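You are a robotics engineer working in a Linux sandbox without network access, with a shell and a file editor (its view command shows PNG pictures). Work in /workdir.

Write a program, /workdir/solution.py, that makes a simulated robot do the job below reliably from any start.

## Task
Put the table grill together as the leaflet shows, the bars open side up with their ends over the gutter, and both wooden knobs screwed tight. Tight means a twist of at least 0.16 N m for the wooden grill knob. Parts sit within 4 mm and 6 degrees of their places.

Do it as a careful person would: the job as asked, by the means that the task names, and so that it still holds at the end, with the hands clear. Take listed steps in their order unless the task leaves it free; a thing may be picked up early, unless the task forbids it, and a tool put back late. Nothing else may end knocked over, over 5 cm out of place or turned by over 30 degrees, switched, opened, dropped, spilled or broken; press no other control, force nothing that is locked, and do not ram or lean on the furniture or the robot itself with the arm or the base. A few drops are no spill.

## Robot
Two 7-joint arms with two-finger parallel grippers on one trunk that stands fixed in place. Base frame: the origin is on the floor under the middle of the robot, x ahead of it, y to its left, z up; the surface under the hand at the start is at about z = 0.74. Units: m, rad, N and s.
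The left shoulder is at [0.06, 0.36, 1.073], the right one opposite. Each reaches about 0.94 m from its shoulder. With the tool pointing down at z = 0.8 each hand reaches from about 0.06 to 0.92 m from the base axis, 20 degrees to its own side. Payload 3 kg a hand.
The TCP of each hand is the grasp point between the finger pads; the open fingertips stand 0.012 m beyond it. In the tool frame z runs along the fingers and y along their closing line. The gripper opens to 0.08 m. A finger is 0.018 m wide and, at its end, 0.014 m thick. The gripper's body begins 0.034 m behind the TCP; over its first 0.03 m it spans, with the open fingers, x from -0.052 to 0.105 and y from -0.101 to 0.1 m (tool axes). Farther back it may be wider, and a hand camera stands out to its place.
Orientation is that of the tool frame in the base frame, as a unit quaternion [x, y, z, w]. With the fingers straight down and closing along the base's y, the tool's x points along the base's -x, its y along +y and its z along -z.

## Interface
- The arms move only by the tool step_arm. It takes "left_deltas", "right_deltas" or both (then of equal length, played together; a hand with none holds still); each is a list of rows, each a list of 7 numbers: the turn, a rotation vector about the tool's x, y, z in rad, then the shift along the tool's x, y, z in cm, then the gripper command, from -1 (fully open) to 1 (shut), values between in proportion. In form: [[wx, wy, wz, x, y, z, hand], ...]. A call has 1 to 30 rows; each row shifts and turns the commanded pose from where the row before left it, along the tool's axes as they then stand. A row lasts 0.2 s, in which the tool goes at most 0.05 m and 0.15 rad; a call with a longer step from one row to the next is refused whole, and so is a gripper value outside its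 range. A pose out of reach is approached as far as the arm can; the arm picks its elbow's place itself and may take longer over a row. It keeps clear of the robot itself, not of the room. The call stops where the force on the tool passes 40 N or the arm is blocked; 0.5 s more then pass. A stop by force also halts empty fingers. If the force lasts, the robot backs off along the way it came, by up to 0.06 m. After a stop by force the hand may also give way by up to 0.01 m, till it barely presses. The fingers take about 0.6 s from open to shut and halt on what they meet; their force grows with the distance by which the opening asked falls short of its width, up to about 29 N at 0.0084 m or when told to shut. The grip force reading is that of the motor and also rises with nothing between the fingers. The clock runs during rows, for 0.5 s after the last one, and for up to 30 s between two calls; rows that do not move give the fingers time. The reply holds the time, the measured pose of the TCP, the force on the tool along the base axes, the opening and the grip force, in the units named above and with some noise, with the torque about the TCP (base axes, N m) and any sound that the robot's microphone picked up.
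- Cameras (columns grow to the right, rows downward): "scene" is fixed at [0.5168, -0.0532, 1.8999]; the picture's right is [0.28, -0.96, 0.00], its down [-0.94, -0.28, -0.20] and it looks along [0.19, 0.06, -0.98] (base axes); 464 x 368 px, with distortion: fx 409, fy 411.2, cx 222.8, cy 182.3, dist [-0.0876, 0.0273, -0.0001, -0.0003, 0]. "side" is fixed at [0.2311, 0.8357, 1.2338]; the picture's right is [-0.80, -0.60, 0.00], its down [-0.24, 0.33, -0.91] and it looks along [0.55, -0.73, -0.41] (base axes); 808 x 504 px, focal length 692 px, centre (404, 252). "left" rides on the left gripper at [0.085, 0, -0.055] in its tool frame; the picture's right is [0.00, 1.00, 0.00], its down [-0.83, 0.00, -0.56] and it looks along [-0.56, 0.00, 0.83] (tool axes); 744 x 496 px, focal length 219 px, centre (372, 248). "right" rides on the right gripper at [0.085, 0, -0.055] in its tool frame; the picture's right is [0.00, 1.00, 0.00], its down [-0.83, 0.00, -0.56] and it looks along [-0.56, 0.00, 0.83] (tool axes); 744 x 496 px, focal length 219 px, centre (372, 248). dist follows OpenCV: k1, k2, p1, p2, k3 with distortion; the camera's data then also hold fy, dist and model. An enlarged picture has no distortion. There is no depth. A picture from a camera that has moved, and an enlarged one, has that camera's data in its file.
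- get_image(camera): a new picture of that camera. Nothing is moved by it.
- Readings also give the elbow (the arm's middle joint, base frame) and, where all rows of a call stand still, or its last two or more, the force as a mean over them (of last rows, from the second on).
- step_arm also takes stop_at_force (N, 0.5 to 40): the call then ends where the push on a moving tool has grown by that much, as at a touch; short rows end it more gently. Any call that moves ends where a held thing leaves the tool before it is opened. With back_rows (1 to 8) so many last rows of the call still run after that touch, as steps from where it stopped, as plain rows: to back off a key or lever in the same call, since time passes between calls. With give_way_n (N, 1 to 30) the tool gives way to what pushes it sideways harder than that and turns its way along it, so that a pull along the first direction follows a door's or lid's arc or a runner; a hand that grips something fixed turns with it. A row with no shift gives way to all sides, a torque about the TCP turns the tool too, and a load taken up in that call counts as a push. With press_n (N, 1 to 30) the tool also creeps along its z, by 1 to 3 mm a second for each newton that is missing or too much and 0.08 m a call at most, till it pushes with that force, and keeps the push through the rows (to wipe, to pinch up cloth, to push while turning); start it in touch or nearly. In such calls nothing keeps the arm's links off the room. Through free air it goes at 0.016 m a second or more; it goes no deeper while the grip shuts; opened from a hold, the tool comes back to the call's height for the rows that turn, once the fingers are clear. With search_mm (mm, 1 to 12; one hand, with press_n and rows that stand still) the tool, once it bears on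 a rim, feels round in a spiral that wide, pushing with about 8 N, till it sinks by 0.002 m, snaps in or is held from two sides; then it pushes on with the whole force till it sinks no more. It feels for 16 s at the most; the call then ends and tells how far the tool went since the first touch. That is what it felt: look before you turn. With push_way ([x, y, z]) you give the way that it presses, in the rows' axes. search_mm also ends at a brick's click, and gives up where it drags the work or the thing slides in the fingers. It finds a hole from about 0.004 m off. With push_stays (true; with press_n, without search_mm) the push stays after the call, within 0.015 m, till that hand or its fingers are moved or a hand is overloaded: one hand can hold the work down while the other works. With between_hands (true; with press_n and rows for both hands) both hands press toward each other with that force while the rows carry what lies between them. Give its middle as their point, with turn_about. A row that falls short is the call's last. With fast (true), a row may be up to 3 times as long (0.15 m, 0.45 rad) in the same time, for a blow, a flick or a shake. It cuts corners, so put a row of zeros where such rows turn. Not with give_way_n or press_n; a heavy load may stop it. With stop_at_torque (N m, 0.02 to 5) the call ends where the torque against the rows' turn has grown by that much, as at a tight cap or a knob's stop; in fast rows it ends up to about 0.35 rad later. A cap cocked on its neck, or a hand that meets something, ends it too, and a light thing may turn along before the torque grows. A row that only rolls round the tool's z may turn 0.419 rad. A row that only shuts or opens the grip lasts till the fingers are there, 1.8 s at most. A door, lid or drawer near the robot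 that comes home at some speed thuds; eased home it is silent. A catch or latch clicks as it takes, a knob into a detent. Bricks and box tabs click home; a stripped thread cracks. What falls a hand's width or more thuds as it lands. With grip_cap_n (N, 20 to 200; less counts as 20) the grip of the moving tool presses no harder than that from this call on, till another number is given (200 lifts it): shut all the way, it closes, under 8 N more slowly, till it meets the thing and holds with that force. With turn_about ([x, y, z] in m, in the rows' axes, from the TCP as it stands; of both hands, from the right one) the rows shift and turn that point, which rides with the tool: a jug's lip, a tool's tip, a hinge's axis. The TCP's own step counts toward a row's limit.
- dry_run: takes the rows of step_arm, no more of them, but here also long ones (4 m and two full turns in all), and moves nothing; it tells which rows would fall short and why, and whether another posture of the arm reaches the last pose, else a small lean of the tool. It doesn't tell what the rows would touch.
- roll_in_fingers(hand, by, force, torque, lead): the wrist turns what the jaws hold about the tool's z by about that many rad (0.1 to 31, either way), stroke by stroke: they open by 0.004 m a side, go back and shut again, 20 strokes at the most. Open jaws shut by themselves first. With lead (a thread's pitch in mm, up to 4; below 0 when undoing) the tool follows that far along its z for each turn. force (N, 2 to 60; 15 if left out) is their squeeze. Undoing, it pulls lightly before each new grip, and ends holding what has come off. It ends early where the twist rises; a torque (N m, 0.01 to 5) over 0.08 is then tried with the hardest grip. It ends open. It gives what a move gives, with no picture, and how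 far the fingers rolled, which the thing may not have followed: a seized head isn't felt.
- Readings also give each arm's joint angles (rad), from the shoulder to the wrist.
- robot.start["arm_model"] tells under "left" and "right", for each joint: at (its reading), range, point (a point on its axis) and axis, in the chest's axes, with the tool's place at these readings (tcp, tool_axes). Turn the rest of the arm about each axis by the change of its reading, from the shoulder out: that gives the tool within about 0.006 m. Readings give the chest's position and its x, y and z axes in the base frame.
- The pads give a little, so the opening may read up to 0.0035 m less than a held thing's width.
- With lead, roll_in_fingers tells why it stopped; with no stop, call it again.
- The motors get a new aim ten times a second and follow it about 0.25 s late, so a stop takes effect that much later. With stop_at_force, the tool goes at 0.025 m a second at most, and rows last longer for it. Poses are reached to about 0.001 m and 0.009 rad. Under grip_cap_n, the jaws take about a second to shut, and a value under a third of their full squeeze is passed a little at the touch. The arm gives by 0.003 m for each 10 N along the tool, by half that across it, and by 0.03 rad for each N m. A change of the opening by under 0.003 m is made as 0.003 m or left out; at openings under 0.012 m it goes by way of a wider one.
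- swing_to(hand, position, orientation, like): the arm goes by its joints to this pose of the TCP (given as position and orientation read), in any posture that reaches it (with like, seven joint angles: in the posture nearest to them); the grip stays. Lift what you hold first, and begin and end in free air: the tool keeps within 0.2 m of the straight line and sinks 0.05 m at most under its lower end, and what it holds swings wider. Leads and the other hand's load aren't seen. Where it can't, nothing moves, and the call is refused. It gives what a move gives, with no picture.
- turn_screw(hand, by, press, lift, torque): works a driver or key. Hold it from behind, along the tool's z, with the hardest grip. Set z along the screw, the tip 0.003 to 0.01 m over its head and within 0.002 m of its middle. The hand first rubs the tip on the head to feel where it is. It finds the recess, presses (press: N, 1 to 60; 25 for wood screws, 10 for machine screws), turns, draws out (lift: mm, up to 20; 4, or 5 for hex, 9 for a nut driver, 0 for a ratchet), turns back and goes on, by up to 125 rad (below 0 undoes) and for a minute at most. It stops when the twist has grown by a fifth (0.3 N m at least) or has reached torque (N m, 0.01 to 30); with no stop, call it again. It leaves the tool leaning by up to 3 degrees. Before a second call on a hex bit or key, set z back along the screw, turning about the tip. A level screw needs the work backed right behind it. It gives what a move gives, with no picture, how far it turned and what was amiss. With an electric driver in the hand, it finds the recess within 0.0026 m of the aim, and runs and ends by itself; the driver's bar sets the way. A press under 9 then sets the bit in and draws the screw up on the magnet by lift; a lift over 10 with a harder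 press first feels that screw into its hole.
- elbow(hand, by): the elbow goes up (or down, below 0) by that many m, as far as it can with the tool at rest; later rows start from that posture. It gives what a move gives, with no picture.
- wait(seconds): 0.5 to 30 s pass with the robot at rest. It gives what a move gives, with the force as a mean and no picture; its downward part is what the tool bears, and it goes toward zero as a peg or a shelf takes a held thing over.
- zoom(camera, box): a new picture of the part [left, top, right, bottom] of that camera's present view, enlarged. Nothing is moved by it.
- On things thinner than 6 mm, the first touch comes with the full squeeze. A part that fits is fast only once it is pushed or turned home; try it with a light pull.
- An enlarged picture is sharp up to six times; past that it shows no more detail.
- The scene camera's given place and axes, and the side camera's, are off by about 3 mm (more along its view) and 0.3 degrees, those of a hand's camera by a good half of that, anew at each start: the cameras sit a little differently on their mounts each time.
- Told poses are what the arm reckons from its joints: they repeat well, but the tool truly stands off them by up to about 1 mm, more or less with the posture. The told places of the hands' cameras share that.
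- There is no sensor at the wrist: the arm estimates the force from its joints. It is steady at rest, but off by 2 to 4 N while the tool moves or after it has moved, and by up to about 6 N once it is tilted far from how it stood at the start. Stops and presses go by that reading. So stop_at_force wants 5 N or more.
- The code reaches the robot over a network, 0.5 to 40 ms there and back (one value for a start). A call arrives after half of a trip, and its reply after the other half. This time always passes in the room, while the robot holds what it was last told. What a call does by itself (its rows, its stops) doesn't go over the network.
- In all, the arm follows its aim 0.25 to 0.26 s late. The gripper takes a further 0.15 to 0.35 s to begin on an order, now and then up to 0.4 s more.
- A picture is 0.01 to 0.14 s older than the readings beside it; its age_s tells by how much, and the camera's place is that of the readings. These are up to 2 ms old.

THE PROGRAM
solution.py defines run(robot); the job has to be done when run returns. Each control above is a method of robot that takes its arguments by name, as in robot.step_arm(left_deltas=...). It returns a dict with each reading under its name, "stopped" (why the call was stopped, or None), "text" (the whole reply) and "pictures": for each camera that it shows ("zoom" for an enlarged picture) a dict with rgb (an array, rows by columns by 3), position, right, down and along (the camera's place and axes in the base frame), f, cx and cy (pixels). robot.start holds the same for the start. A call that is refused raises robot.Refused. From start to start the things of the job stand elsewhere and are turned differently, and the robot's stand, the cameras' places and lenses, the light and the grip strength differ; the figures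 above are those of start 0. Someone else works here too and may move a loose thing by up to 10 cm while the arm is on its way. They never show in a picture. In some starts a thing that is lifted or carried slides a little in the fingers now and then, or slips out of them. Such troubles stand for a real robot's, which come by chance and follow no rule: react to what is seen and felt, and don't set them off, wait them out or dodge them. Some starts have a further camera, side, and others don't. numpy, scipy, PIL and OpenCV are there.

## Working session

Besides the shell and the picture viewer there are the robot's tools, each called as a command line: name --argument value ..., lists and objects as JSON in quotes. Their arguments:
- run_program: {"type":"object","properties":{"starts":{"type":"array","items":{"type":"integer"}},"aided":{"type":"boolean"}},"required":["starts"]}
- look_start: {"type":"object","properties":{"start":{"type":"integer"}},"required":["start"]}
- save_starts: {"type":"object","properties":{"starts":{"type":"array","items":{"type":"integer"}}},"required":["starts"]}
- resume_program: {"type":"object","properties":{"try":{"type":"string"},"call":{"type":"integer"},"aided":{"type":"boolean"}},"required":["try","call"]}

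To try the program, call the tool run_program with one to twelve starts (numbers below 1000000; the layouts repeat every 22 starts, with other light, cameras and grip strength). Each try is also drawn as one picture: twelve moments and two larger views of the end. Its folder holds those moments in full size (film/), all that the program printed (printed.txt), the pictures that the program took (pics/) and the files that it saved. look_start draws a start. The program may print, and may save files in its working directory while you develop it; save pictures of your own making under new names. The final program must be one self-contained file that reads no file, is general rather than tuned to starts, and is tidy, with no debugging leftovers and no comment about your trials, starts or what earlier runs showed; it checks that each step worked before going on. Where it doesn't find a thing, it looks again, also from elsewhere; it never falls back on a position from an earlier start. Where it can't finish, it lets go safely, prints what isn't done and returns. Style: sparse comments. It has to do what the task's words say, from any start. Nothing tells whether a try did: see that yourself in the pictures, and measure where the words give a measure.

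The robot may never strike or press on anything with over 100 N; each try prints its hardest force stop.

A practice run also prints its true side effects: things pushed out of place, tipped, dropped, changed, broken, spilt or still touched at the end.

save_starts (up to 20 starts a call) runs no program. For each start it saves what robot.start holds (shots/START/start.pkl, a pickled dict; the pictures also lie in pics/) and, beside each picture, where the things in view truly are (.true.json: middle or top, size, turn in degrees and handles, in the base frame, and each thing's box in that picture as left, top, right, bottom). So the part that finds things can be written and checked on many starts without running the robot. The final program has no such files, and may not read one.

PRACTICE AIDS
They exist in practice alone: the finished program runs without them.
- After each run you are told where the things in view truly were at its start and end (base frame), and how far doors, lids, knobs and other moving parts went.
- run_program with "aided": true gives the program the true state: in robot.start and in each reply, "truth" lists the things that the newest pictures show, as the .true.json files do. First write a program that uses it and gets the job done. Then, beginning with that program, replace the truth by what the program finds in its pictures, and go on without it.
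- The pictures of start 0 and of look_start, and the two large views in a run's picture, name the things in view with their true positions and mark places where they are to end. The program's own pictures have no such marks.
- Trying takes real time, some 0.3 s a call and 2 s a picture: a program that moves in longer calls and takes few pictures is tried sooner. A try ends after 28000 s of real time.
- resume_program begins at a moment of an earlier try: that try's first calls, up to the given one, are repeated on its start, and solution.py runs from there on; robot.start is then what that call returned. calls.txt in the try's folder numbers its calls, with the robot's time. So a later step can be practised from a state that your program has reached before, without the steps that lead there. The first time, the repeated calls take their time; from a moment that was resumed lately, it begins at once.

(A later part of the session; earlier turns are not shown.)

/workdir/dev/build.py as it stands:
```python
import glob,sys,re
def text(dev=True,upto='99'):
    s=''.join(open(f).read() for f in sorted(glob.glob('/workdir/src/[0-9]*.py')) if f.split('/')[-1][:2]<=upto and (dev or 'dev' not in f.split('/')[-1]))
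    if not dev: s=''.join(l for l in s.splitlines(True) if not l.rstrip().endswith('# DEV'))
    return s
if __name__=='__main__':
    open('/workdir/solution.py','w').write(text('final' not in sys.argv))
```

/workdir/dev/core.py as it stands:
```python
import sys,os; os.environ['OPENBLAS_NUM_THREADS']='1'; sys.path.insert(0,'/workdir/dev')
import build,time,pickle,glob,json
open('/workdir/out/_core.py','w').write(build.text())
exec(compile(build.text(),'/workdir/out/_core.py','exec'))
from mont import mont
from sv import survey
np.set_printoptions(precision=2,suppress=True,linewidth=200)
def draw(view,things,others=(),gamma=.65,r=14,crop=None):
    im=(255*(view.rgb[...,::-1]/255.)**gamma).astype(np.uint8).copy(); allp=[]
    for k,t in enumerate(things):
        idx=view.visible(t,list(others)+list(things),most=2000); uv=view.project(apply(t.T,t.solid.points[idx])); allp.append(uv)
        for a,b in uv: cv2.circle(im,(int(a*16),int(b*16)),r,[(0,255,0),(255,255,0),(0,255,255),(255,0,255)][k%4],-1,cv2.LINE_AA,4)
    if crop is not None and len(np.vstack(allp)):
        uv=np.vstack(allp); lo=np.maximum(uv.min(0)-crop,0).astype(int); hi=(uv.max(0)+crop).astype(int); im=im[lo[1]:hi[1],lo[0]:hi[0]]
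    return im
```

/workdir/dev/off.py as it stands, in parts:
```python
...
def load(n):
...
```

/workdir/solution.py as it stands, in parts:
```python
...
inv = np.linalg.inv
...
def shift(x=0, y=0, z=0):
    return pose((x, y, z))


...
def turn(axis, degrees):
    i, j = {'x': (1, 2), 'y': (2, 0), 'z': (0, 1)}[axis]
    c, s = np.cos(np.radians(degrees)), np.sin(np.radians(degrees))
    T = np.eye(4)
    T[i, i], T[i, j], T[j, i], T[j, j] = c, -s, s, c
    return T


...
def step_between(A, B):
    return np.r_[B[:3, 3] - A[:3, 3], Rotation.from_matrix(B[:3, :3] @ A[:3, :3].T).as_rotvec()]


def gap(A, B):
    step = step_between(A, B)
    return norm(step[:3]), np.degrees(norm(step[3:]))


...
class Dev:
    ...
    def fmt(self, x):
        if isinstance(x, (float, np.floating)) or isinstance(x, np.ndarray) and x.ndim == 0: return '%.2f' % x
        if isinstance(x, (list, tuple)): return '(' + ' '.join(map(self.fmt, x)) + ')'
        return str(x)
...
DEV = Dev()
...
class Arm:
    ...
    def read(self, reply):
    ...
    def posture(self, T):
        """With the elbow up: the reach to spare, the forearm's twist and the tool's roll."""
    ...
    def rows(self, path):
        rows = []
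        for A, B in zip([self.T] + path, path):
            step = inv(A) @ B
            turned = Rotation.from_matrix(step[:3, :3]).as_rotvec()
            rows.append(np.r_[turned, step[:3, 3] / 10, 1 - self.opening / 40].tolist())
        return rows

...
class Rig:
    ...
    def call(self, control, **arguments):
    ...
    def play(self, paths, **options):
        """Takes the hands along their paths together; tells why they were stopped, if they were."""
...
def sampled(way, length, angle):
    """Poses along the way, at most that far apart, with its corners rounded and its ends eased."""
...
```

```bash
cd /workdir/runs/030_start119 && grep -v "swung\|review" log.txt | cut -c1-260 | head -70; ls | head -40
```

```text
[5 9s] pads left 0.67 [-0.  -0.5  1.1]
[6 9s] pads right 0.61 [ 1.  -0.4 -0.3]
[30 24s] survey body [727.7 -13.5 740.6] yaw 178.4 pitch 0.0 roll 0.0 m 0.44 err[ 1.4 -0.   0.6] 0
[32 24s]   weighed bearer [ 750.8 -291.1  767. ] yaw -0.1 pitch 0.0 roll 5.1 m 0.46 err[0.8 0.9 1. ] 0 0.61 -> bearer [ 751.  -292.4  766.9] yaw -0.0 pitch 0.2 roll -0.7 m 0.49 err[ 1.  -0.4  0.9] 0 0.64
[32 24s]   parts (4 2 1 6 2)
[32 24s] brinks (inf -3.95) ([625.7 288.  767.1] left [-17.  -0.   0.] [30. 10.  0.])
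[37 62s]   seen knob [625.8 287.9 767.5] yaw -155.3 pitch 1.1 roll -0.0 m 0.57 err[0.8 0.9 0.5] 156
[39 63s]   seen knob [625.9 287.7 767.4] yaw -155.3 pitch 1.3 roll -0.0 m 0.02 err[  68.9 -171.3   11.4] 100
[39 63s] !!!!!!!! TROUBLE the knob is not where it was
[40 64s]    ! step_arm  | heard: thud, thud, thud, thud
[41 66s]    ! step_arm  | heard: thud
[69 88s] survey body [727.9 -13.3 740.5] yaw 178.4 pitch -0.0 roll -0.1 m 0.44 err[1.5 0.2 0.5] 0
[71 88s]   weighed knob [903.3 316.5 752.5] yaw -85.1 pitch -4.5 roll -0.2 m 0.37 err[ 69.3  62.5 736.5] 128 0.39 -> knob [903.3 316.5 751.6] yaw -85.4 pitch -4.1 roll -0.2 m 0.37 err[ 69.3  62.5 735.6] 128 0.38
[73 88s]   weighed knob [ 490.  -565.6  766.2] yaw 177.8 pitch 7.7 roll -0.3 m 0.31 err[-344.  -819.6  750.2] 134 0.37 -> knob [ 490.1 -565.5  767.3] yaw 178.3 pitch 10.5 roll -0.4 m 0.10 err[-343.9 -819.5  751.3] 134 0.15
[75 88s]   weighed knob [592.  357.  756.9] yaw -119.8 pitch 1.2 roll 0.2 m 0.02 err[-242.   103.   740.9] 163 0.02 -> knob [591.8 357.1 755.8] yaw -120.3 pitch 1.2 roll 0.2 m 0.02 err[-242.2  103.1  739.8] 163 0.02
[77 88s]   weighed knob [624.7 288.9 767.2] yaw -156.2 pitch 1.9 roll 0.0 m 0.03 err[-209.3   34.9  751.2] 161 0.03 -> knob [624.6 288.7 767.5] yaw -157.6 pitch 1.7 roll 0.1 m 0.01 err[-209.4   34.7  751.5] 159 0.02
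[79 88s]   weighed knob [905.6 342.4 732.8] yaw 94.9 pitch 0.4 roll -1.5 m 0.45 err[ 71.6  88.4 716.8] 52 0.50 -> knob [905.6 342.7 732.7] yaw 94.7 pitch 1.3 roll -1.6 m 0.42 err[ 71.6  88.7 716.7] 52 0.46
[81 88s]   weighed knob [ 498.  -553.8  809.9] yaw 179.5 pitch 9.8 roll -0.4 m 0.30 err[-336.  -807.8  793.9] 136 0.36 -> knob [ 498.  -553.8  810.1] yaw 179.7 pitch 9.8 roll -0.5 m 0.30 err[-336.  -807.8  794.1] 136 0.36
[81 88s]   parts (4 2 1 6 0)
[81 88s] brinks () False
[81 88s] body way ((727 -13 178) (690 -8 178) (696 -8 -166) (696 -8 -151) (696 -8 -136) (684 -8 -121) (666 -8 -106) (660 -10 -90)) ([-35.  -86.5  65. ] [105.   86.5  65. ])
[86 149s]    swing refused
[91 153s]    body [727.6 -13.1 740.5] yaw 178.3 pitch -0.1 roll -0.1 m 0.43 err[1.2 0.4 0.5] 0
[96 165s]    ! step_arm stopped in row 22 (right hand): the force on the tool passed its limit at 40 N (the readings are from after the stop) | 
[96 165s] slid stopped in row 22 (right hand): the force on the tool passed its limit at 40 N (the readings are from after the stop); the commanded pose is now the measured one ((3.00 27.20 [-4.   4.9  4.4] (149.35 78.35)) (3.00 27.00 [ 1.6 -0.6  0.5] (137.51 
[101 168s]    body [694.5  -8.1 740.4] yaw -168.3 pitch -0.1 roll -0.0 m 0.43 err[0.8 1.  0.4] 0
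[101 168s] !!!!!!!! TROUBLE the body did not follow
[135 199s] survey body [694.7  -8.4 740.4] yaw -168.3 pitch -0.0 roll -0.1 m 0.43 err[1.  0.7 0.4] 0
[137 199s]   weighed knob [ 489.  -567.   761.8] yaw -2.1 pitch -8.0 roll -0.3 m 0.29 err[-345.  -821.   745.8] 46 0.37 -> knob [ 489.  -567.   761.9] yaw -2.1 pitch -8.1 roll -0.3 m 0.29 err[-345.  -821.   745.9] 46 0.37
[139 199s]   weighed knob [592.3 358.8 756.8] yaw -118.8 pitch 2.2 roll 0.2 m 0.02 err[-241.7  104.8  740.8] 162 0.02 -> knob [592.6 359.2 756.2] yaw -117.5 pitch 3.4 roll 0.1 m 0.03 err[-241.4  105.2  740.2] 160 0.03
[141 199s]   weighed knob [626.2 287.7 763.8] yaw -157.4 pitch 1.9 roll 0.1 m 0.02 err[-207.8   33.7  747.8] 160 0.03 -> knob [625.7 288.  763.6] yaw -158.1 pitch 1.3 roll 0.1 m 0.02 err[-208.3   34.   747.6] 159 0.02
[143 199s]   weighed knob [ 497.1 -546.4  805.2] yaw 179.7 pitch 9.3 roll 0.0 m 0.36 err[-336.9 -800.4  789.2] 136 0.39 -> knob [ 497.1 -546.3  805.3] yaw 179.7 pitch 9.2 roll 0.0 m 0.36 err[-336.9 -800.3  789.3] 136 0.39
[143 199s]   parts (4 2 1 6 0)
[143 199s] brinks () False
[143 199s] body way ((694 -8 -168) (696 -8 -168) (696 -8 -153) (696 -8 -138) (684 -8 -123) (666 -8 -108) (660 -10 -90)) ([-105.   -86.5   65. ] [105.   86.5  65. ])
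[154 263s]    body [694.4  -7.9 740.4] yaw -168.4 pitch -0.1 roll -0.1 m 0.47 err[0.7 1.2 0.4] 0
[159 274s]    ! step_arm stopped in row 19 (right hand): the force on the tool passed its limit at 40 N (the readings are from after the stop) | 
[159 274s] slid stopped in row 19 (right hand): the force on the tool passed its limit at 40 N (the readings are from after the stop); the commanded pose is now the measured one ((3.00 27.30 [-6.9  3.5  3.4] (173.14 61.32)) (3.00 26.60 [1.5 1.8 0.9] (103.79 61
[164 277s]    body [695.1  -8.1 740.4] yaw -151.2 pitch -0.1 roll -0.0 m 0.47 err[0.6 0.2 0.4] 0
[164 277s] !!!!!!!! TROUBLE the body did not follow
[198 307s] survey body [695.4  -8.2 740.5] yaw -151.1 pitch -0.0 roll -0.0 m 0.44 err[0.9 0.1 0.5] 0
[200 307s]   weighed knob [901.  368.9 746.7] yaw 94.8 pitch 0.3 roll -0.0 m 0.34 err[ 67.  114.9 730.7] 52 0.36 -> knob [899.8 368.7 750.6] yaw 93.5 pitch 2.3 roll 0.0 m 0.35 err[ 65.8 114.7 734.6] 51 0.37
[202 307s]   weighed knob [592.7 356.6 757.9] yaw -118.4 pitch 2.3 roll 0.1 m 0.02 err[-241.3  102.6  741.9] 161 0.02 -> knob [593.  356.4 758.1] yaw -117.0 pitch 3.4 roll 0.1 m 0.02 err[-241.   102.4  742.1] 160 0.02
[204 307s]   weighed knob [626.  288.5 768.9] yaw -156.6 pitch -0.7 roll -0.0 m 0.02 err[-208.    34.5  752.9] 160 0.03 -> knob [626.4 288.5 768.4] yaw -155.8 pitch -0.3 roll -0.0 m 0.02 err[-207.6   34.5  752.4] 161 0.02
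[206 307s]   weighed knob [ 489.8 -565.   766.4] yaw -1.8 pitch -7.9 roll -0.3 m 0.30 err[-344.2 -819.   750.4] 45 0.36 -> knob [ 489.8 -565.   766.5] yaw -1.3 pitch -7.4 roll -0.3 m 0.14 err[-344.2 -819.   750.5] 45 0.19
[208 307s]   weighed knob [903.2 316.3 753.4] yaw -84.6 pitch -3.0 roll -0.5 m 0.39 err[ 69.2  62.3 737.4] 128 0.41 -> knob [903.5 316.3 751.6] yaw -85.0 pitch -3.0 roll -0.6 m 0.40 err[ 69.5  62.3 735.6] 128 0.41
[210 307s]   weighed knob [903.3 316.2 752.9] yaw -85.3 pitch -2.8 roll -1.0 m 0.41 err[ 69.3  62.2 736.9] 128 0.42 -> knob [903.4 316.3 751.6] yaw -85.0 pitch -2.5 roll -1.0 m 0.45 err[ 69.4  62.3 735.6] 128 0.47
[212 307s]   weighed knob [ 492.6 -559.9  780.6] yaw -2.2 pitch -8.7 roll 0.1 m 0.31 err[-341.4 -813.9  764.6] 46 0.36 -> knob [ 492.8 -559.7  781.2] yaw -2.0 pitch -7.9 roll 0.2 m 0.18 err[-341.2 -813.7  765.2] 46 0.24
[214 307s]   weighed knob [ 496.1 -548.   800. ] yaw 180.0 pitch 9.2 roll -0.1 m 0.34 err[-337.9 -802.   784. ] 136 0.37 -> knob [ 496.2 -548.   800.1] yaw 180.0 pitch 9.2 roll -0.1 m 0.34 err[-337.8 -802.   784.1] 136 0.37
[214 307s]   parts (4 2 1 6 1) 
      knob [903.4 316.3 751.6] yaw -85.0 pitch -2.5 roll -1.0 m 0.45 err[ 69.4  62.3 735.6] 128
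[214 307s] brinks (inf) False
[214 307s] body way ((695 -8 -151) (696 -8 -151) (696 -8 -136) (684 -8 -121) (660 -8 -106) (660 -10 -90)) ([-141.5  -42.    78. ] [141.5  42.   78. ])
[224 366s]    body [694.8  -8.4 740.4] yaw -151.1 pitch -0.0 roll -0.0 m 0.48 err[ 0.3 -0.1  0.4] 0
[230 384s] slid None ((3.00 27.10 [1.9 2.6 0.6] (0.96 0.30)) (3.00 27.20 [ 1.5  1.9 -0.4] (2.06 0.36)))
[235 387s]    body [659.1 -10.4 740.4] yaw -90.3 pitch -0.0 roll 0.1 m 0.46 err[0.6 0.6 0.4] 0
[235 387s] == fill brick [94.5  0.  32.5]
[235 387s] plan 6.95 right [ 678.8 -394.9  763.3] [-0.  0. 14.] [ 0.  0. -1.]
[241 400s]   seen brick [ 678.8 -394.4  761.8] yaw -0.2 pitch 0.6 roll -0.5 m 0.56 err[ 0.8 -0.4 -1.2] 1
[243 401s]   seen brick [ 679.2 -394.1  762.1] yaw -0.1 pitch 0.8 roll 0.2 m 0.53 err[ 1.2 -0.1 -0.9] 1
[245 404s]   down -0.19 [-0.2  0.1 -0.2] [0.6 0.  2.3] 48.00
[246 406s]   shut 44.90 27.30 [1.5 0.2 2.2]
[252 412s]    body [658.8 -10.8 740.6] yaw -90.3 pitch 0.0 roll 0.1 m 0.45 err[0.3 0.2 0.6] 0
[252 412s]   held brick [ 657.7 -103.7  810.3] yaw -0.3 pitch -0.2 roll -7.0 m 0.56 err[0.7 0.3 0.3] 0 slid [ 0.6 -0.1 -1.3 -1.3  0.5 -0.2]
[255 420s]    ! step_arm stopped in row 24 (right hand): the force on the tool changed by as much as was asked | 
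[255 420s]   lowered (0 0) 0.07 [ 0.3 -1.5  0.1] [-0.4 -0.5  0.7]
[258 420s]    body [658.9 -10.8 740.7] yaw -90.3 pitch 0.0 roll 0.0 m 0.45 err[0.4 0.2 0.7] 0
[258 420s]   held brick [ 658.9 -105.1  776. ] yaw -0.2 pitch 0.7 roll -10.2 m 0.58 err[ 0.9 -0.1 -0. ] 1 slid [-0.   0.   0.2  1.9 -0.5  0. ]
[258 420s]   before -1.11
[263 424s]    body [658.9 -10.7 740.6] yaw -90.3 pitch 0.0 roll 0.0 m 0.44 err[0.4 0.3 0.6] 0
calls.txt
d032_survey.jpg
d032_survey.pkl
d039_gone.jpg
d039_gone.pkl
d081_survey.jpg
d081_survey.pkl
d143_survey.jpg
d143_survey.pkl
d214_survey.jpg
d214_survey.pkl
d243_pick.jpg
d243_pick.pkl
d252_held.jpg
d252_held.pkl
d258_held.jpg
d258_held.pkl
d263_left.jpg
d263_left.pkl
d268_pick.jpg
d268_pick.pkl
d278_held.jpg
d278_held.pkl
d283_held.jpg
d283_held.pkl
d288_left.jpg
d288_left.pkl
d293_pick.jpg
d293_pick.pkl
d303_held.jpg
d303_held.pkl
d308_held.jpg
d308_held.pkl
d313_left.jpg
d313_left.pkl
d318_pick.jpg
d318_pick.pkl
d329_held.jpg
d329_held.pkl
d334_held.jpg
```

View /workdir/runs/030_start119/film.png

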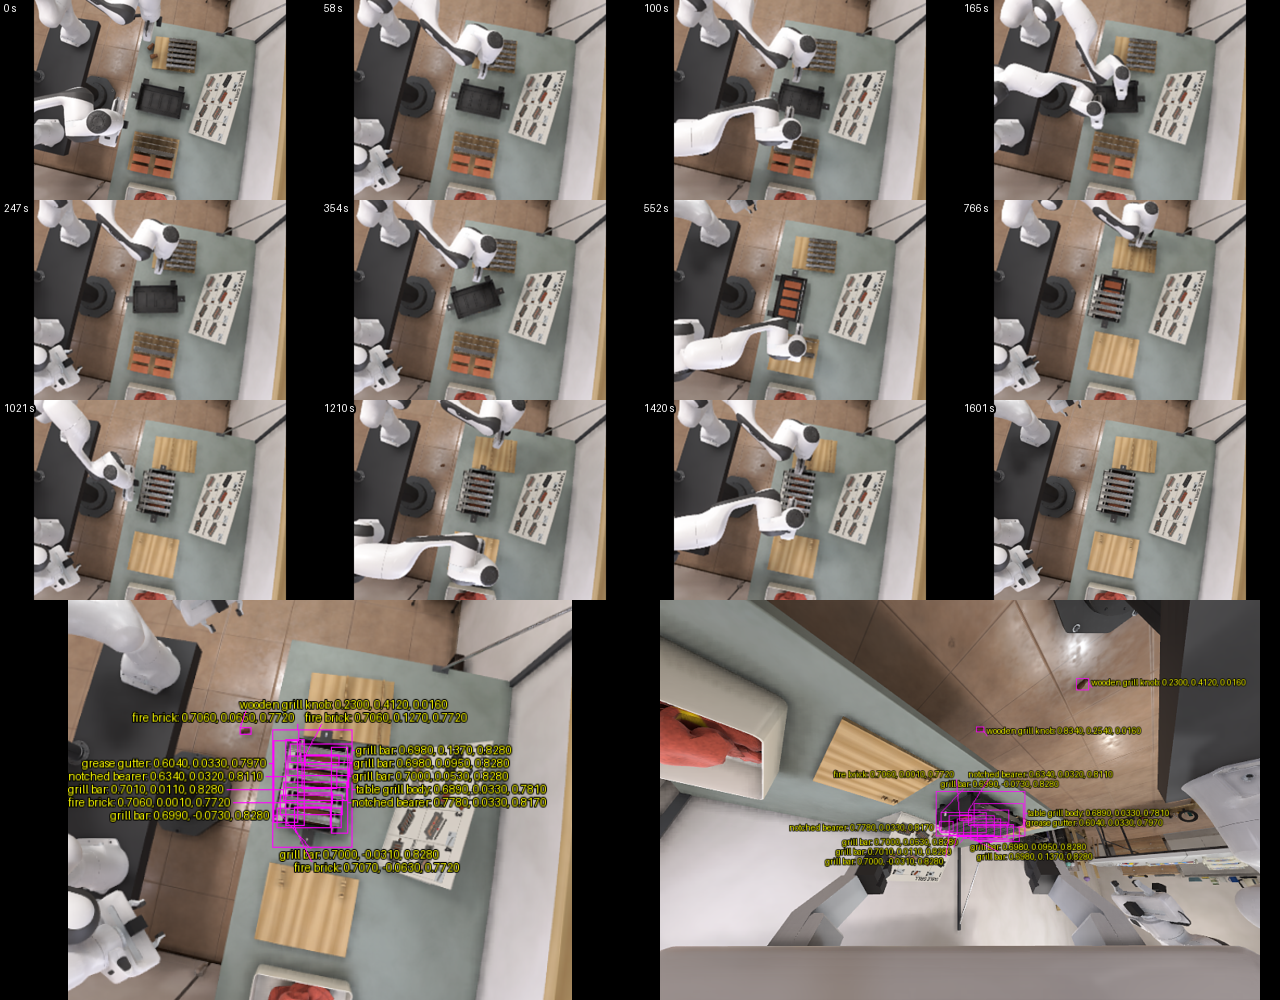

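View /workdir/runs/030_start119/d039_gone.jpg

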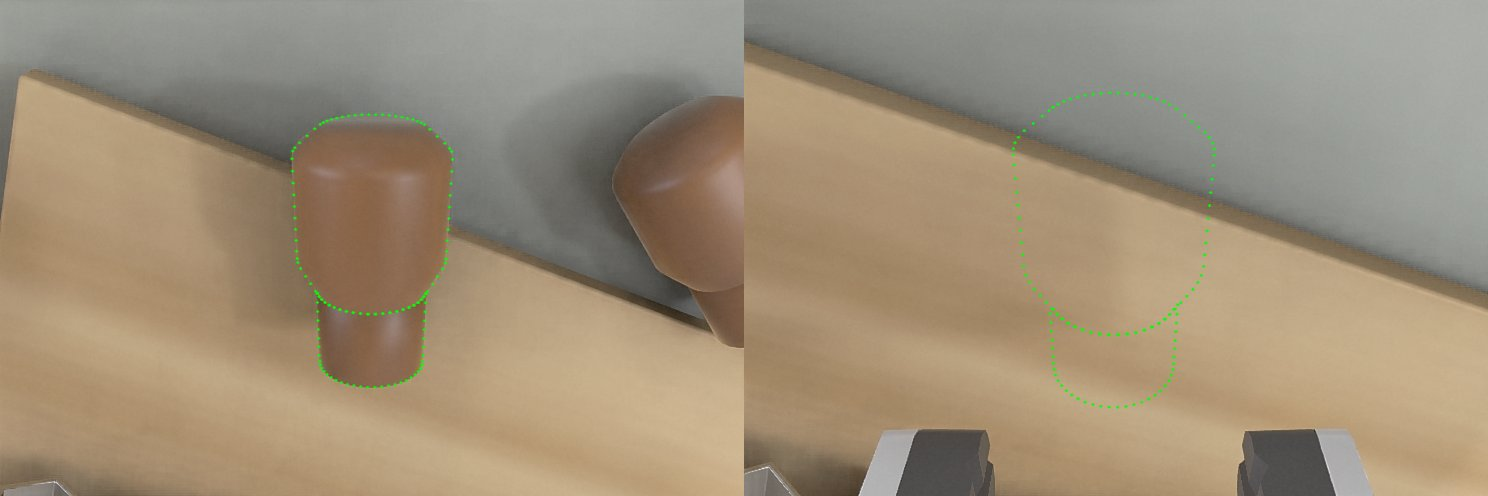

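```bash
cd /workdir/runs/030_start119 && sed -n 28,44p calls.txt | cut -c1-250; ls film pics | head -70 | tr '\n' ' '; cd /workdir/dev; cat pk.py | head -40; python3 - <<'EOF'
import pickle
for f in ('d032_survey','d039_gone'):
    d=pickle.load(open(f'/workdir/runs/030_start119/{f}.pkl','rb'))
    print([ (t['centre'],t['yaw'],t.get('tilt')) for t in d['truth'] if 'knob' in t['name']])
EOF
```

```text
28 21.5 s dry_run
29 24.0 s step_arm
30 24.0 s zoom
31 44.5 s zoom
32 44.6 s zoom
33 57.8 s swing_to
34 58.7 s step_arm
35 58.7 s dry_run
36 61.6 s step_arm
37 61.6 s zoom
38 63.2 s step_arm
39 63.2 s zoom
40 64.4 s step_arm
41 65.9 s step_arm
42 66.7 s step_arm
43 68.6 s step_arm
44 72.3 s swing_to
film: 00_0s.png 01_58s.png 02_100s.png 03_165s.png 04_247s.png 05_354s.png 06_552s.png 07_766s.png 08_1021s.png 09_1210s.png 10_1420s.png 11_1601s.png  pics: 000_left.json 000_left.png 000_right.json 000_right.png 000_scene.json 000_scene.png 000_side.json 000_side.png 006_zoom.json 006_zoom.png 007_zoom.json 007_zoom.png 008_zoom.json 008_zoom.png 009_zoom.json 009_zoom.png 010_zoom.json 010_zoom.png 011_zoom.json 011_zoom.png 012_zoom.json 012_zoom.png 013_zoom.json 013_zoom.png 014_zoom.json 014_zoom.png 015_zoom.json 015_zoom.png 016_zoom.json 016_zoom.png 017_zoom.json 017_zoom.png 022_zoom.json 022_zoom.png 027_zoom.json 027_zoom.png 030_zoom.json 030_zoom.png 034_zoom.json 034_zoom.png 035_zoom.json 035_zoom.png 037_zoom.json 037_zoom.png 043_zoom.json 043_zoom.png 046_zoom.json 046_zoom.png 054_zoom.json 054_zoom.png 055_zoom.json 055_zoom.png 056_zoom.json 056_zoom.png 057_zoom.json from core import *
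KN={k.name:k for k in [BODY]+PARTS}
class Cam:
    def __init__(s,name,white): s.name=name; s.fix=np.eye(4); s.white=white
def lp(f):
    D=pickle.load(open(f,'rb')); views=[]
    for v in D['views']:
        hands=[(FOREARM if k==('arm',) else hand_solid(*k),T) for k,T in v['hands']]
        views.append(View(cv2.imdecode(v['png'],1),v['T'],v['focal'],v['centre'],v['doubt'],Cam(v['cam'],v['white']),hands))
    DEV.truth=D['truth']
    return views,[Thing(KN[k],T) for k,T in D['things']],[Thing(KN[k],T) for k,T in D['others']]
def crop(v,c,r,things,s=6,cols=((0,255,0),(0,0,255),(255,255,0))):
    p=v.project(np.array(c,float)); M=np.array([[s,0,-s*(p[0]-r)],[0,s,-s*(p[1]-r)]])
    im=cv2.warpAffine((255*(v.rgb[...,::-1]/255.)**.7).astype(np.uint8),M,(2*r*s,2*r*s),flags=cv2.INTER_CUBIC)
    for t,col in zip(things,cols):
        for a,b in (v.project(apply(t.T,t.solid.points[v.visible(t,[],3000)]))-p+r)*s: cv2.circle(im,(int(a),int(b)),1,col,-1)
    return im
[([0.59, 0.358, 0.756], 61.0, 90), ([0.625, 0.287, 0.767], -179.0, 90)]
[([0.557, 0.459, 0.756], -75.0, 89), ([0.474, 0.446, 0.714], -57.0, 156)]
```

```bash
cd /workdir/runs; python3 - <<'EOF'
import pickle,glob,numpy as np,re
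for g in sorted(glob.glob('0[123]*/d*_gone.pkl')):
    d=g.split('/')[0]; n=int(re.search(r'd(\d+)_',g)[1])
    D=pickle.load(open(g,'rb'))
    if not D['truth']: continue
    fs=sorted((int(re.search(r'/d(\d+)_',f)[1]),f) for f in glob.glob(d+'/d*.pkl'))
    prev=[f for k,f in fs if k<n and 'survey' in f]; nxt=[f for k,f in fs if k>n and 'survey' in f]
    kind=D['things'][0][0]; p=D['things'][0][1][:3,3]
    def tr(f): return [tuple(int(1000*c) for c in t['centre']) for t in (pickle.load(open(f,'rb'))['truth'] or []) if t['name'].split()[-1]==kind and t['centre'][2]<.8]
    if kind=='knob': print(d,int(d.split('start')[1])%22,n,kind,p.round(),'nviews',len(D['views']),'| before',tr(prev[-1]),'| then',tr(g),'| after',tr(nxt[0]) if nxt else None)
    else: print(d,int(d.split('start')[1])%22,n,kind,p.round(),'nviews',len(D['views']))
EOF
ls -d *_start9 *_start31 *_start53 *_start75 *_start97 2>/dev/null
```

```text
016_start0 0 445 knob [661. 456. 767.] nviews 2 | before [(660, 455, 767), (627, 341, 767)] | then [(699, 398, 767), (627, 341, 767)] | after [(699, 398, 767), (627, 341, 767)]
017_start14 14 151 brick [ 730. -408.  762.] nviews 2
017_start17 17 126 brick [ 872. -459.  761.] nviews 2
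017_start19 19 118 brick [ 812. -361.  763.] nviews 2
017_start7 7 74 brick [ 873. -344.  760.] nviews 2
017_start9 9 366 knob [613. 292. 767.] nviews 1 | before [(590, 358, 756), (625, 287, 767)] | then [(545, 384, 756), (580, 334, 756)] | after [(545, 384, 756), (580, 334, 756)]
018_start14 14 79 brick [ 874. -344.  763.] nviews 2
022_start27 5 406 knob [567. 329. 754.] nviews 2 | before [(566, 329, 756), (647, 203, 767)] | then [(574, 414, 756)] | after [(574, 414, 756)]
022_start31 9 435 knob [614. 284. 765.] nviews 1 | before [(590, 358, 756), (625, 287, 767)] | then [(566, 372, 756), (585, 331, 756)] | after [(566, 372, 756), (585, 331, 756)]
022_start40 18 411 knob [667. 256. 763.] nviews 1 | before [(696, 418, 767), (665, 264, 767)] | then [(1008, 59, 16)] | after [(1008, 59, 16)]
024_start47 3 327 gutter [ 753. -377.  759.] nviews 2
025_start60 16 384 gutter [ 750. -441.  763.] nviews 2
025_start73 7 109 brick [ 728. -407.  762.] nviews 2
030_start115 5 587 knob [565. 329. 756.] nviews 2 | before [(566, 329, 756), (641, 196, 767)] | then [(580, 432, 756)] | after [(580, 432, 756)]
030_start119 9 39 knob [626. 288. 767.] nviews 2 | before [(590, 358, 756), (625, 287, 767)] | then [(557, 459, 756), (474, 446, 714)] | after [(834, 254, 16), (230, 412, 16)]
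030_start119 9 684 knob [556.  31. 772.] nviews 1 | before [(834, 254, 16), (230, 412, 16)] | then [(834, 254, 16), (230, 412, 16)] | after [(834, 254, 16), (230, 412, 16)]
010_start9
017_start9
022_start31
024_start53
025_start53
```

```bash
cd /workdir/runs; grep -v "swung\|review" 030_start111/log.txt | cut -c1-420 | sed -n 3,20p; grep -n "slid stopped" 0[23]*/log.txt | cut -c1-120; sed -n 82,97p 030_start119/calls.txt; cat ../dev/tail_resume.py
```

```text
[30 24s] survey body [752.4  57.8 740. ] yaw -159.0 pitch 0.0 roll 0.0 m 0.48 err[0.1 0.2 0. ] 0
[32 24s]   weighed bearer [ 800.  -206.9  765.7] yaw 0.0 pitch -0.1 roll -5.1 m 0.52 err[ 0.  -1.9 -0.3] 0 0.67 -> bearer [ 799.8 -206.   766.2] yaw -0.0 pitch -0.1 roll -0.8 m 0.55 err[-0.2 -1.   0.2] 0 0.70
[32 24s]   parts (4 2 1 6 2)
[32 24s] brinks (inf -8.15) ([660.1 456.7 766.7] left [11.  0.  0.] [40.  0.  0.])
[37 62s]   seen knob [660.3 455.8 766.8] yaw -47.4 pitch 0.1 roll -0.0 m 0.60 err[ 0.3 -0.2 -0.2] 1
[39 63s]   seen knob [660.3 455.7 766.9] yaw -47.5 pitch 0.0 roll -0.0 m 0.56 err[ 0.3 -0.3 -0.1] 1
[42 69s]   down 0.98 [-0.2  0.7  1. ] [-0.4  0.1  1.7] 46.10
[43 70s]   shut 30.90 22.00 [0.2 1.2 0.6]
[74 98s] survey body [752.2  57.7 740. ] yaw -159.0 pitch 0.1 roll -0.0 m 0.47 err[-0.1  0.  -0. ] 0
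[76 98s]   weighed bearer [ 799.8 -244.3  765.7] yaw 0.0 pitch 0.1 roll -6.4 m 0.47 err[-0.2 -2.3 -0.3] 0 0.62 -> bearer [ 799.7 -243.   765.5] yaw -0.1 pitch 0.0 roll -0.3 m 0.56 err[-0.3 -1.  -0.5] 0 0.71
[76 98s]   parts (4 2 1 6 2)
[76 98s] brinks (inf 29.83) False
[76 98s] body way ((752 57 -158) (744 46 -158) (744 46 -143) (732 34 -128) (714 28 -113) (670 20 -90)) ([-105.   -86.5   65. ] [105.   86.5  65. ])
[87 142s]    body [752.2  57.4 740.1] yaw -159.0 pitch 0.0 roll -0.0 m 0.44 err[-0.1 -0.2  0.1] 0
[92 152s]    ! step_arm stopped in row 15 (right hand): the force on the tool passed its limit at 40 N (the readings are from after the stop) | 
[92 152s] slid stopped in row 15 (right hand): the force on the tool passed its limit at 40 N (the readings are from after the stop); the commanded pose is now the measured one ((2.90 21.80 [-6.   2.3  3.1] (215.14 60.99)) (2.90 22.00 [0.5 1.5 0.9] (62.49 60.88)))
[97 156s]    body [744.   46.1 740. ] yaw -150.9 pitch -0.0 roll -0.0 m 0.43 err[0.5 0.5 0. ] 0
[97 156s] !!!!!!!! TROUBLE the body did not follow
025_start78/log.txt:15:[46 81s] slid stopped in row 22 (left hand): the force on the tool passed its limit at 40 N (the 
025_start78/log.txt:30:[100 153s] slid stopped in row 3 (left hand): the force on the tool passed its limit at 40 N (the
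030_start111/log.txt:28:[92 152s] slid stopped in row 15 (right hand): the force on the tool passed its limit at 40 N (t
030_start119/log.txt:34:[96 165s] slid stopped in row 22 (right hand): the force on the tool passed its limit at 40 N (t
030_start119/log.txt:53:[159 274s] slid stopped in row 19 (right hand): the force on the tool passed its limit at 40 N (
82 138.2 s swing_to
83 139.1 s step_arm
84 139.1 s dry_run
85 146.2 s step_arm
86 148.8 s step_arm
87 148.8 s dry_run
88 152.9 s step_arm
89 152.9 s zoom
90 152.9 s zoom
91 153.0 s zoom
92 154.6 s step_arm
93 156.7 s step_arm
94 158.8 s step_arm
95 159.9 s step_arm
96 164.8 s step_arm
97 166.3 s step_arm


_run = run
def run(robot):
    global Job
    start = dict(robot.start)
    if 'left' not in start['pictures']:
        start.update(robot.wait(seconds=.5))
        start['pictures'] = {}
        for cam in ('left', 'right', 'scene'):
            reply = robot.get_image(camera=cam); start['pictures'][cam] = reply['pictures'][cam]
        DEV.truth = reply['truth']
    class Shim:
        def __getattr__(self, name): return start if name == 'start' else getattr(robot, name)
    job = Job(Shim())
    job.rig.grip({arm: 80 if arm.width > 20 or arm.width < 1 else 12 for arm in job.rig.arms})
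    job.rig.play({arm: arm.through([raised(arm.T, 70)]) for arm in job.rig.arms if arm.T[2, 3] < 900} or {job.rig.left: [job.rig.left.T]})
    for arm in job.rig.arms:
        arm.opening = 80; job.park(arm); job.rig.calibrate(arm)
    DEV.truth = robot.get_image(camera='scene')['truth']
    true = DEV.true_things()
    job.body = [t for t in true if t.kind is BODY][0]
    for step in STEPS:
        for slot in step:
            for t in true:
                if t.kind is slot.kind and norm(t.place - (job.body.T @ slot.T)[:3, 3]) < 6:
                    t.T = job.body.T @ slot.T; job.filled[slot] = t; job.parts.append(t)
    if any(s.kind is BAR for s in job.filled):
        for slot in STEPS[0] + STEPS[1] + STEPS[2]:
            if slot not in job.filled:
                t = Thing(slot.kind, job.body.T @ slot.T); job.filled[slot] = t; job.parts.append(t)
    job.ground = ConvexHull(np.array([[530, -520], [920, -520], [920, 560], [530, 560]])).equations
    def once(views):
        job.body.match = 0; del job.fit_body
    job.fit_body = once
    DEV.log('resumed', len(job.filled))
    Job = lambda robot: job
    _run(robot)
```

View /workdir/runs/030_start119/film/03_165s.png

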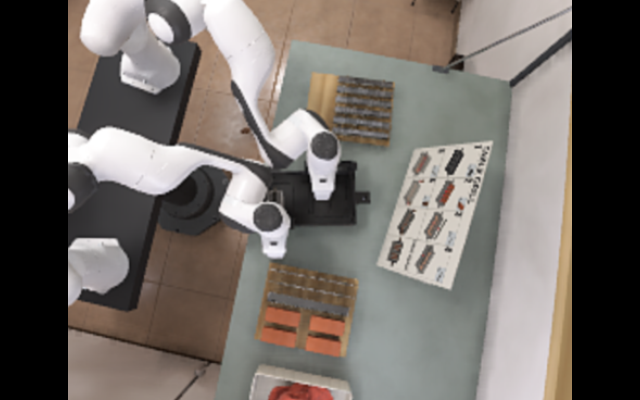

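```bash
cd /workdir/dev && python3 build.py && cat >> ../solution.py <<'EOF'


def run(robot):
    start = dict(robot.start)
    start.update(robot.wait(seconds=.5))
    start['pictures'] = {}
    for cam in ('left', 'right', 'scene'):
        reply = robot.get_image(camera=cam); start['pictures'][cam] = reply['pictures'][cam]
    class Shim:
        def __getattr__(self, name): return start if name == 'start' else getattr(robot, name)
    rig = Rig(Shim())
    for arm in rig.arms: arm.opening = 0; print(arm.name, arm.joints, arm.elbow, arm.T[:3].T.ravel(), arm.posture(arm.T))
    way = [shift(x, y, 740.4) @ turn('z', a) for x, y, a in ((727.6, -13.1, 178.3), (690, -8, 178.4), (696, -8, -166.6), (696, -8, -151.6), (696, -8, -136.6), (684, -8, -121.6), (666, -8, -106.6), (660, -10, -90))]
    poses = sampled(way, 6, 1.5)
    held = {arm: inv(way[0]) @ arm.T for arm in rig.arms}
    paths = {arm: [T @ held[arm] for T in poses] for arm in rig.arms}
    print(len(poses))
    print('DRY', robot.dry_run(**{f'{arm.name}_deltas': arm.rows(paths[arm][:30]) for arm in rig.arms})['text'][-900:])
    print('DRY', robot.dry_run(**{f'{arm.name}_deltas': arm.rows(paths[arm][::-3][::-1]) for arm in rig.arms})['text'][-900:])
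    for k in range(0, len(poses), 4):
        t = DEV.now
        stopped = rig.play({arm: paths[arm][k:k + 4] for arm in rig.arms})
        print(k, '%.1f' % (DEV.now - t), stopped, *[DEV.fmt((arm.force, step_between(paths[arm][min(k + 3, len(poses) - 1)], arm.T)[:3], arm.joints.round())) for arm in rig.arms])
        if stopped or k > 36: break
EOF
```

```text
(no output)
```

resume_program --try "030_start119" --call 95

```text
start 119: the program ran to its end; ended at 176 s after 17 calls; force stops 0; side effects: grill knob on the floor; grill knob on the floor; grill body is still touched; picture: runs/031_start119/film.png
truly, at the start (base frame, m): table grill body middle [0.727, 0.004, 0.781], turned 178.0 degrees; grill bar middle [0.805, 0.436, 0.766], turned -86.0 degrees; grill bar middle [0.808, 0.398, 0.766], turned -86.0 degrees; grill bar middle [0.811, 0.36, 0.766], turned -86.0 degrees; grill bar middle [0.813, 0.322, 0.766], turned -86.0 degrees; grill bar middle [0.816, 0.284, 0.766], turned -86.0 degrees; grill bar middle [0.819, 0.246, 0.766], turned -86.0 degrees; notched bearer middle [0.75, -0.255, 0.766], turned 0.0 degrees; notched bearer middle [0.75, -0.292, 0.766], turned 0.0 degrees; grease gutter middle [0.75, -0.34, 0.762], turned 0.0 degrees; fire brick middle [0.678, -0.394, 0.763], turned -90.0 degrees; fire brick middle [0.678, -0.458, 0.763], turned -90.0 degrees; fire brick middle [0.822, -0.394, 0.763], turned -90.0 degrees; fire brick middle [0.822, -0.458, 0.763], turned -90.0 degrees; wooden grill knob middle [0.59, 0.358, 0.756], turned 61.0 degrees; wooden grill knob middle [0.625, 0.287, 0.767], turned -179.0 degrees
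truly, at the end (base frame, m): table grill body middle [0.681, 0.004, 0.781], turned -136.0 degrees; grill bar middle [0.805, 0.436, 0.766], turned -86.0 degrees; grill bar middle [0.808, 0.398, 0.766], turned -86.0 degrees; grill bar middle [0.811, 0.36, 0.766], turned -86.0 degrees; grill bar middle [0.813, 0.322, 0.766], turned -86.0 degrees; grill bar middle [0.816, 0.284, 0.766], turned -86.0 degrees; grill bar middle [0.819, 0.246, 0.766], turned -86.0 degrees; notched bearer middle [0.75, -0.255, 0.766], turned 0.0 degrees; notched bearer middle [0.75, -0.292, 0.766], turned 0.0 degrees; grease gutter middle [0.75, -0.34, 0.762], turned 0.0 degrees; fire brick middle [0.678, -0.394, 0.763], turned -90.0 degrees; fire brick middle [0.678, -0.458, 0.763], turned -90.0 degrees; fire brick middle [0.822, -0.394, 0.763], turned -90.0 degrees; fire brick middle [0.822, -0.458, 0.763], turned -90.0 degrees; wooden grill knob middle [0.834, 0.254, 0.016], turned -137.0 degrees; wooden grill knob middle [0.23, 0.412, 0.016], turned -63.0 degrees
.  765.2  72.6 805.6] (np.float64(41.97972870637773), np.float64(-0.1524746999746294), np.float64(-159.43075113813592))
right [-104.6  -54.9  125.1  107.1   58.6   51.8   -7.6] [ 196.9 -101.2 1216.2] [ -1.    0.    0.    0.    1.    0.    0.    0.   -1.  619.7 -96.8 805.4] (np.float64(185.5342510971618), np.float64(0.1848361684988082), np.float64(-26.618755885070613))
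80
DRY every row is in reach
DRY left hand would fall short: row 24 (row 24: the arm would meet the other arm; short by 0.005 m and 0.035 rad; no clear posture reaches the last pose from here; it does with the tool turned by [-0.367, -0.367, 0.0] rad about the base axes)
0 162.3 None ([6.7 1.3 1.1] [1.6 0.1 0.1] [   4.   62.   28.   67.  -29.   58. -147.]) ([ 5.9 -2.5  1.6] [ 1.5  0.2 -0.1] [-104.  -55.  125.  108.   59.   52.   -8.])
4 1.3 None ([6.5 1.2 1.4] [0.1 0.1 0. ] [   3.   58.   28.   74.  -29.   55. -145.]) ([4.6 0.9 2.5] [0.3 0.1 0. ] [-101.  -53.  125.  111.   59.   50.   -8.])
8 1.3 None ([7.9 0.4 2. ] [ 0.5 -0.2 -0.1] [   2.   55.   28.   80.  -29.   52. -142.]) ([3.5 2.2 1.2] [-1.   1.1 -0.1] [-100.  -52.  124.  114.   59.   49.   -9.])
12 1.4 None ([ 5.  -1.6  0.9] [-1.6 -0.9 -0.1] [   1.   53.   28.   83.  -28.   50. -137.]) ([-5.4  4.   1.9] [-2.3 -0.  -0.3] [-102.  -52.  125.  113.   59.   50.  -15.])
16 1.3 None ([ 3.1 -0.8  0.4] [-0.2 -0.7  0.1] [   2.   52.   27.   85.  -28.   49. -131.]) ([-6.7  1.8  1. ] [ 0.6 -0.2 -0.5] [-104.  -52.  126.  111.   58.   50.  -22.])
20 1.3 None ([ 6.5 -3.7  0.7] [ 0.  -0.2  0.3] [   2.   51.   26.   88.  -27.   48. -126.]) ([-4.   2.6  4.6] [ 1.2  0.5 -0.5] [-107.  -53.  126.  109.   57.   50.  -28.])
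24 1.4 None ([ 4.4 -4.5  1.4] [ 0.3 -1.2  0.4] [   2.   49.   25.   90.  -26.   47. -121.]) ([-1.6  3.2  0.1] [ 0.3 -0.2 -0.3] [-109.  -53.  127.  108.   56.   50.  -33.])
28 1.3 None ([ 2.7 -4.5  1.5] [-0.7 -0.5  0.3] [   3.   47.   24.   93.  -25.   45. -115.]) ([-1.5  3.  -1.3] [-0.5  0.6 -0.3] [-111.  -53.  129.  106.   55.   50.  -38.])
32 1.3 None ([ 4.1 -4.9  1.7] [ 0.3 -0.3  0.5] [   3.   46.   23.   95.  -24.   44. -109.]) ([ 0.1  6.2 -1.6] [ 0.4  1.  -0.2] [-114.  -53.  129.  104.   54.   50.  -44.])
36 1.3 None ([ 3.6 -5.3  0.8] [ 0.1 -0.7  0.3] [   5.   45.   22.   98.  -23.   43. -102.]) ([-1.6  6.  -1.8] [0.6 0.7 0. ] [-117.  -54.  130.  101.   53.   51.  -50.])
40 1.3 None ([ 7.5 -6.3  1. ] [ 0.4 -0.1  0.4] [  5.  43.  22. 100. -22.  42. -97.]) ([-1.3  7.  -1.9] [-1.2  1.1  0.2] [-119.  -55.  131.   98.   52.   52.  -54.])
```

```bash
cd /workdir && python3 - <<'EOF'
s=open('solution.py').read()
i=s.index("    print('DRY'")
s=s[:i]+'''    t = DEV.now
    r = rig.call('step_arm', **{f'{arm.name}_deltas': arm.rows(paths[arm][:30]) for arm in rig.arms})
    print(r['text'][:1500])
    for arm in rig.arms: print(arm.joints.round(), min(range(80), key=lambda k: gap(arm.T, paths[arm][k])[0]), min(gap(arm.T, T)[0] for T in paths[arm]))
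'''
open('solution.py','w').write(s)
EOF
```

```text
(no output)
```

resume_program --try "030_start119" --call 95

```text
start 119: the program ran to its end; ended at 167 s after 5 calls; force stops 1, the hardest at 40 N; side effects: grill knob on the floor; grill knob on the floor; grill body is still touched; picture: runs/032_start119/film.png
truly, at the start (base frame, m): table grill body middle [0.727, 0.004, 0.781], turned 178.0 degrees; grill bar middle [0.805, 0.436, 0.766], turned -86.0 degrees; grill bar middle [0.808, 0.398, 0.766], turned -86.0 degrees; grill bar middle [0.811, 0.36, 0.766], turned -86.0 degrees; grill bar middle [0.813, 0.322, 0.766], turned -86.0 degrees; grill bar middle [0.816, 0.284, 0.766], turned -86.0 degrees; grill bar middle [0.819, 0.246, 0.766], turned -86.0 degrees; notched bearer middle [0.75, -0.255, 0.766], turned 0.0 degrees; notched bearer middle [0.75, -0.292, 0.766], turned 0.0 degrees; grease gutter middle [0.75, -0.34, 0.762], turned 0.0 degrees; fire brick middle [0.678, -0.394, 0.763], turned -90.0 degrees; fire brick middle [0.678, -0.458, 0.763], turned -90.0 degrees; fire brick middle [0.822, -0.394, 0.763], turned -90.0 degrees; fire brick middle [0.822, -0.458, 0.763], turned -90.0 degrees; wooden grill knob middle [0.59, 0.358, 0.756], turned 61.0 degrees; wooden grill knob middle [0.625, 0.287, 0.767], turned -179.0 degrees
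truly, at the end (base frame, m): table grill body middle [0.689, 0.008, 0.781], turned -161.0 degrees; grill bar middle [0.805, 0.436, 0.766], turned -86.0 degrees; grill bar middle [0.808, 0.398, 0.766], turned -86.0 degrees; grill bar middle [0.811, 0.36, 0.766], turned -86.0 degrees; grill bar middle [0.813, 0.322, 0.766], turned -86.0 degrees; grill bar middle [0.816, 0.284, 0.766], turned -86.0 degrees; grill bar middle [0.819, 0.246, 0.766], turned -86.0 degrees; notched bearer middle [0.75, -0.255, 0.766], turned 0.0 degrees; notched bearer middle [0.75, -0.292, 0.766], turned 0.0 degrees; grease gutter middle [0.75, -0.34, 0.762], turned 0.0 degrees; fire brick middle [0.678, -0.394, 0.763], turned -90.0 degrees; fire brick middle [0.678, -0.458, 0.763], turned -90.0 degrees; fire brick middle [0.822, -0.394, 0.763], turned -90.0 degrees; fire brick middle [0.822, -0.458, 0.763], turned -90.0 degrees; wooden grill knob middle [0.23, 0.412, 0.016], turned -63.0 degrees; grill bar board middle [0.767, 0.338, 0.753], turned -86.0 degrees
left [   4.8   62.8   27.7   65.2  -28.8   58.7 -147.2] [ 370.   296.1 1151.9] [  1.   -0.   -0.   -0.   -1.    0.   -0.    0.   -1.  765.2  72.6 805.6] (np.float64(41.97972870637773), np.float64(-0.1524746999746294), np.float64(-159.43075113813592))
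right [-104.6  -54.9  125.1  107.1   58.6   51.8   -7.6] [ 196.9 -101.2 1216.2] [ -1.    0.    0.    0.    1.    0.    0.    0.   -1.  619.7 -96.8 805.4] (np.float64(185.5342510971618), np.float64(0.1848361684988082), np.float64(-26.618755885070613))
80
time_s: 167.0
left_position: [0.7004, 0.0847, 0.8061]
left_orientation: [0.987, 0.163, 0.001, 0.0]
left_contact_force: [-2.0, 1.2, 0.1]
left_wrist_torque: [0.3, 0.03, 0.41]
left_grip_width: 0.003
left_finger_force: 27.1
left_joint angles: [0.038, 0.866, 0.443, 1.562, -0.464, 0.819, -2.149]
left_elbow: [0.3469, 0.314, 1.221]
right_position: [0.6243, -0.1239, 0.8047]
right_orientation: [-0.162, 0.987, 0.0, -0.001]
right_contact_force: [0.1, -0.3, 2.0]
right_wrist_torque: [-0.13, 0.18, 0.08]
right_grip_width: 0.003
right_finger_force: 27.3
right_joint angles: [-1.878, -0.923, 2.21, 1.897, 0.99, 0.873, -0.522]
right_elbow: [0.2078, -0.112, 1.2251]
left joints allow a turn about the tool's z of: [1.745, -0.349]
right joints allow a turn about the tool's z of: [0.698, -3.491]
chest position: [-0.0002, 0.0, 1.073]
chest axes: [[1.0, 0.0, 0.0001], [0.0, 1.0, 0.0], [-0.0001, 0.0, 1.0]]
stops so far: 1, the hardest at 40 N
stopped in row 28 (right hand): the force on the tool passed its limit at 40 N (the readings are from after the stop); the commanded pose is now the measured one
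[   2.   50.   25.   89.  -27.   47. -123.] 25 1.1489529278605886
[-108.  -53.  127.  109.   57.   50.  -30.] 25 0.786916286461536
```

```bash
cd /workdir && python3 - <<'EOF'
s=open('solution.py').read()
i=s.index("    t = DEV.now\n    r = rig.call('step_arm'")
s=s[:i]+'''    def go(order, label):
        t = DEV.now
        stopped = rig.play({arm: [paths[arm][k] for k in order] for arm in rig.arms})
        print(label, '%.1f' % (DEV.now - t), (stopped or '')[:40], *[DEV.fmt((arm.force, step_between(paths[arm][order[-1]], arm.T) * (1, 1, 1, 57, 57, 57))) for arm in rig.arms])
        return stopped
    def here():
        return min(range(80), key=lambda k: gap(rig.right.T, paths[rig.right][k])[0])
    go([0], 'start')
    for n in (12, 16, 19, 22, 26, 30):
        go(list(range(0, n)), 'fwd %d' % n)
        k = here()
        for j in range(k, -1, -6): rig.play({arm: paths[arm][max(0, j - 6):j + 1][::-1] for arm in rig.arms})
        go([0], '   back')
'''
open('solution.py','w').write(s)
EOF
```

```text
(no output)
```

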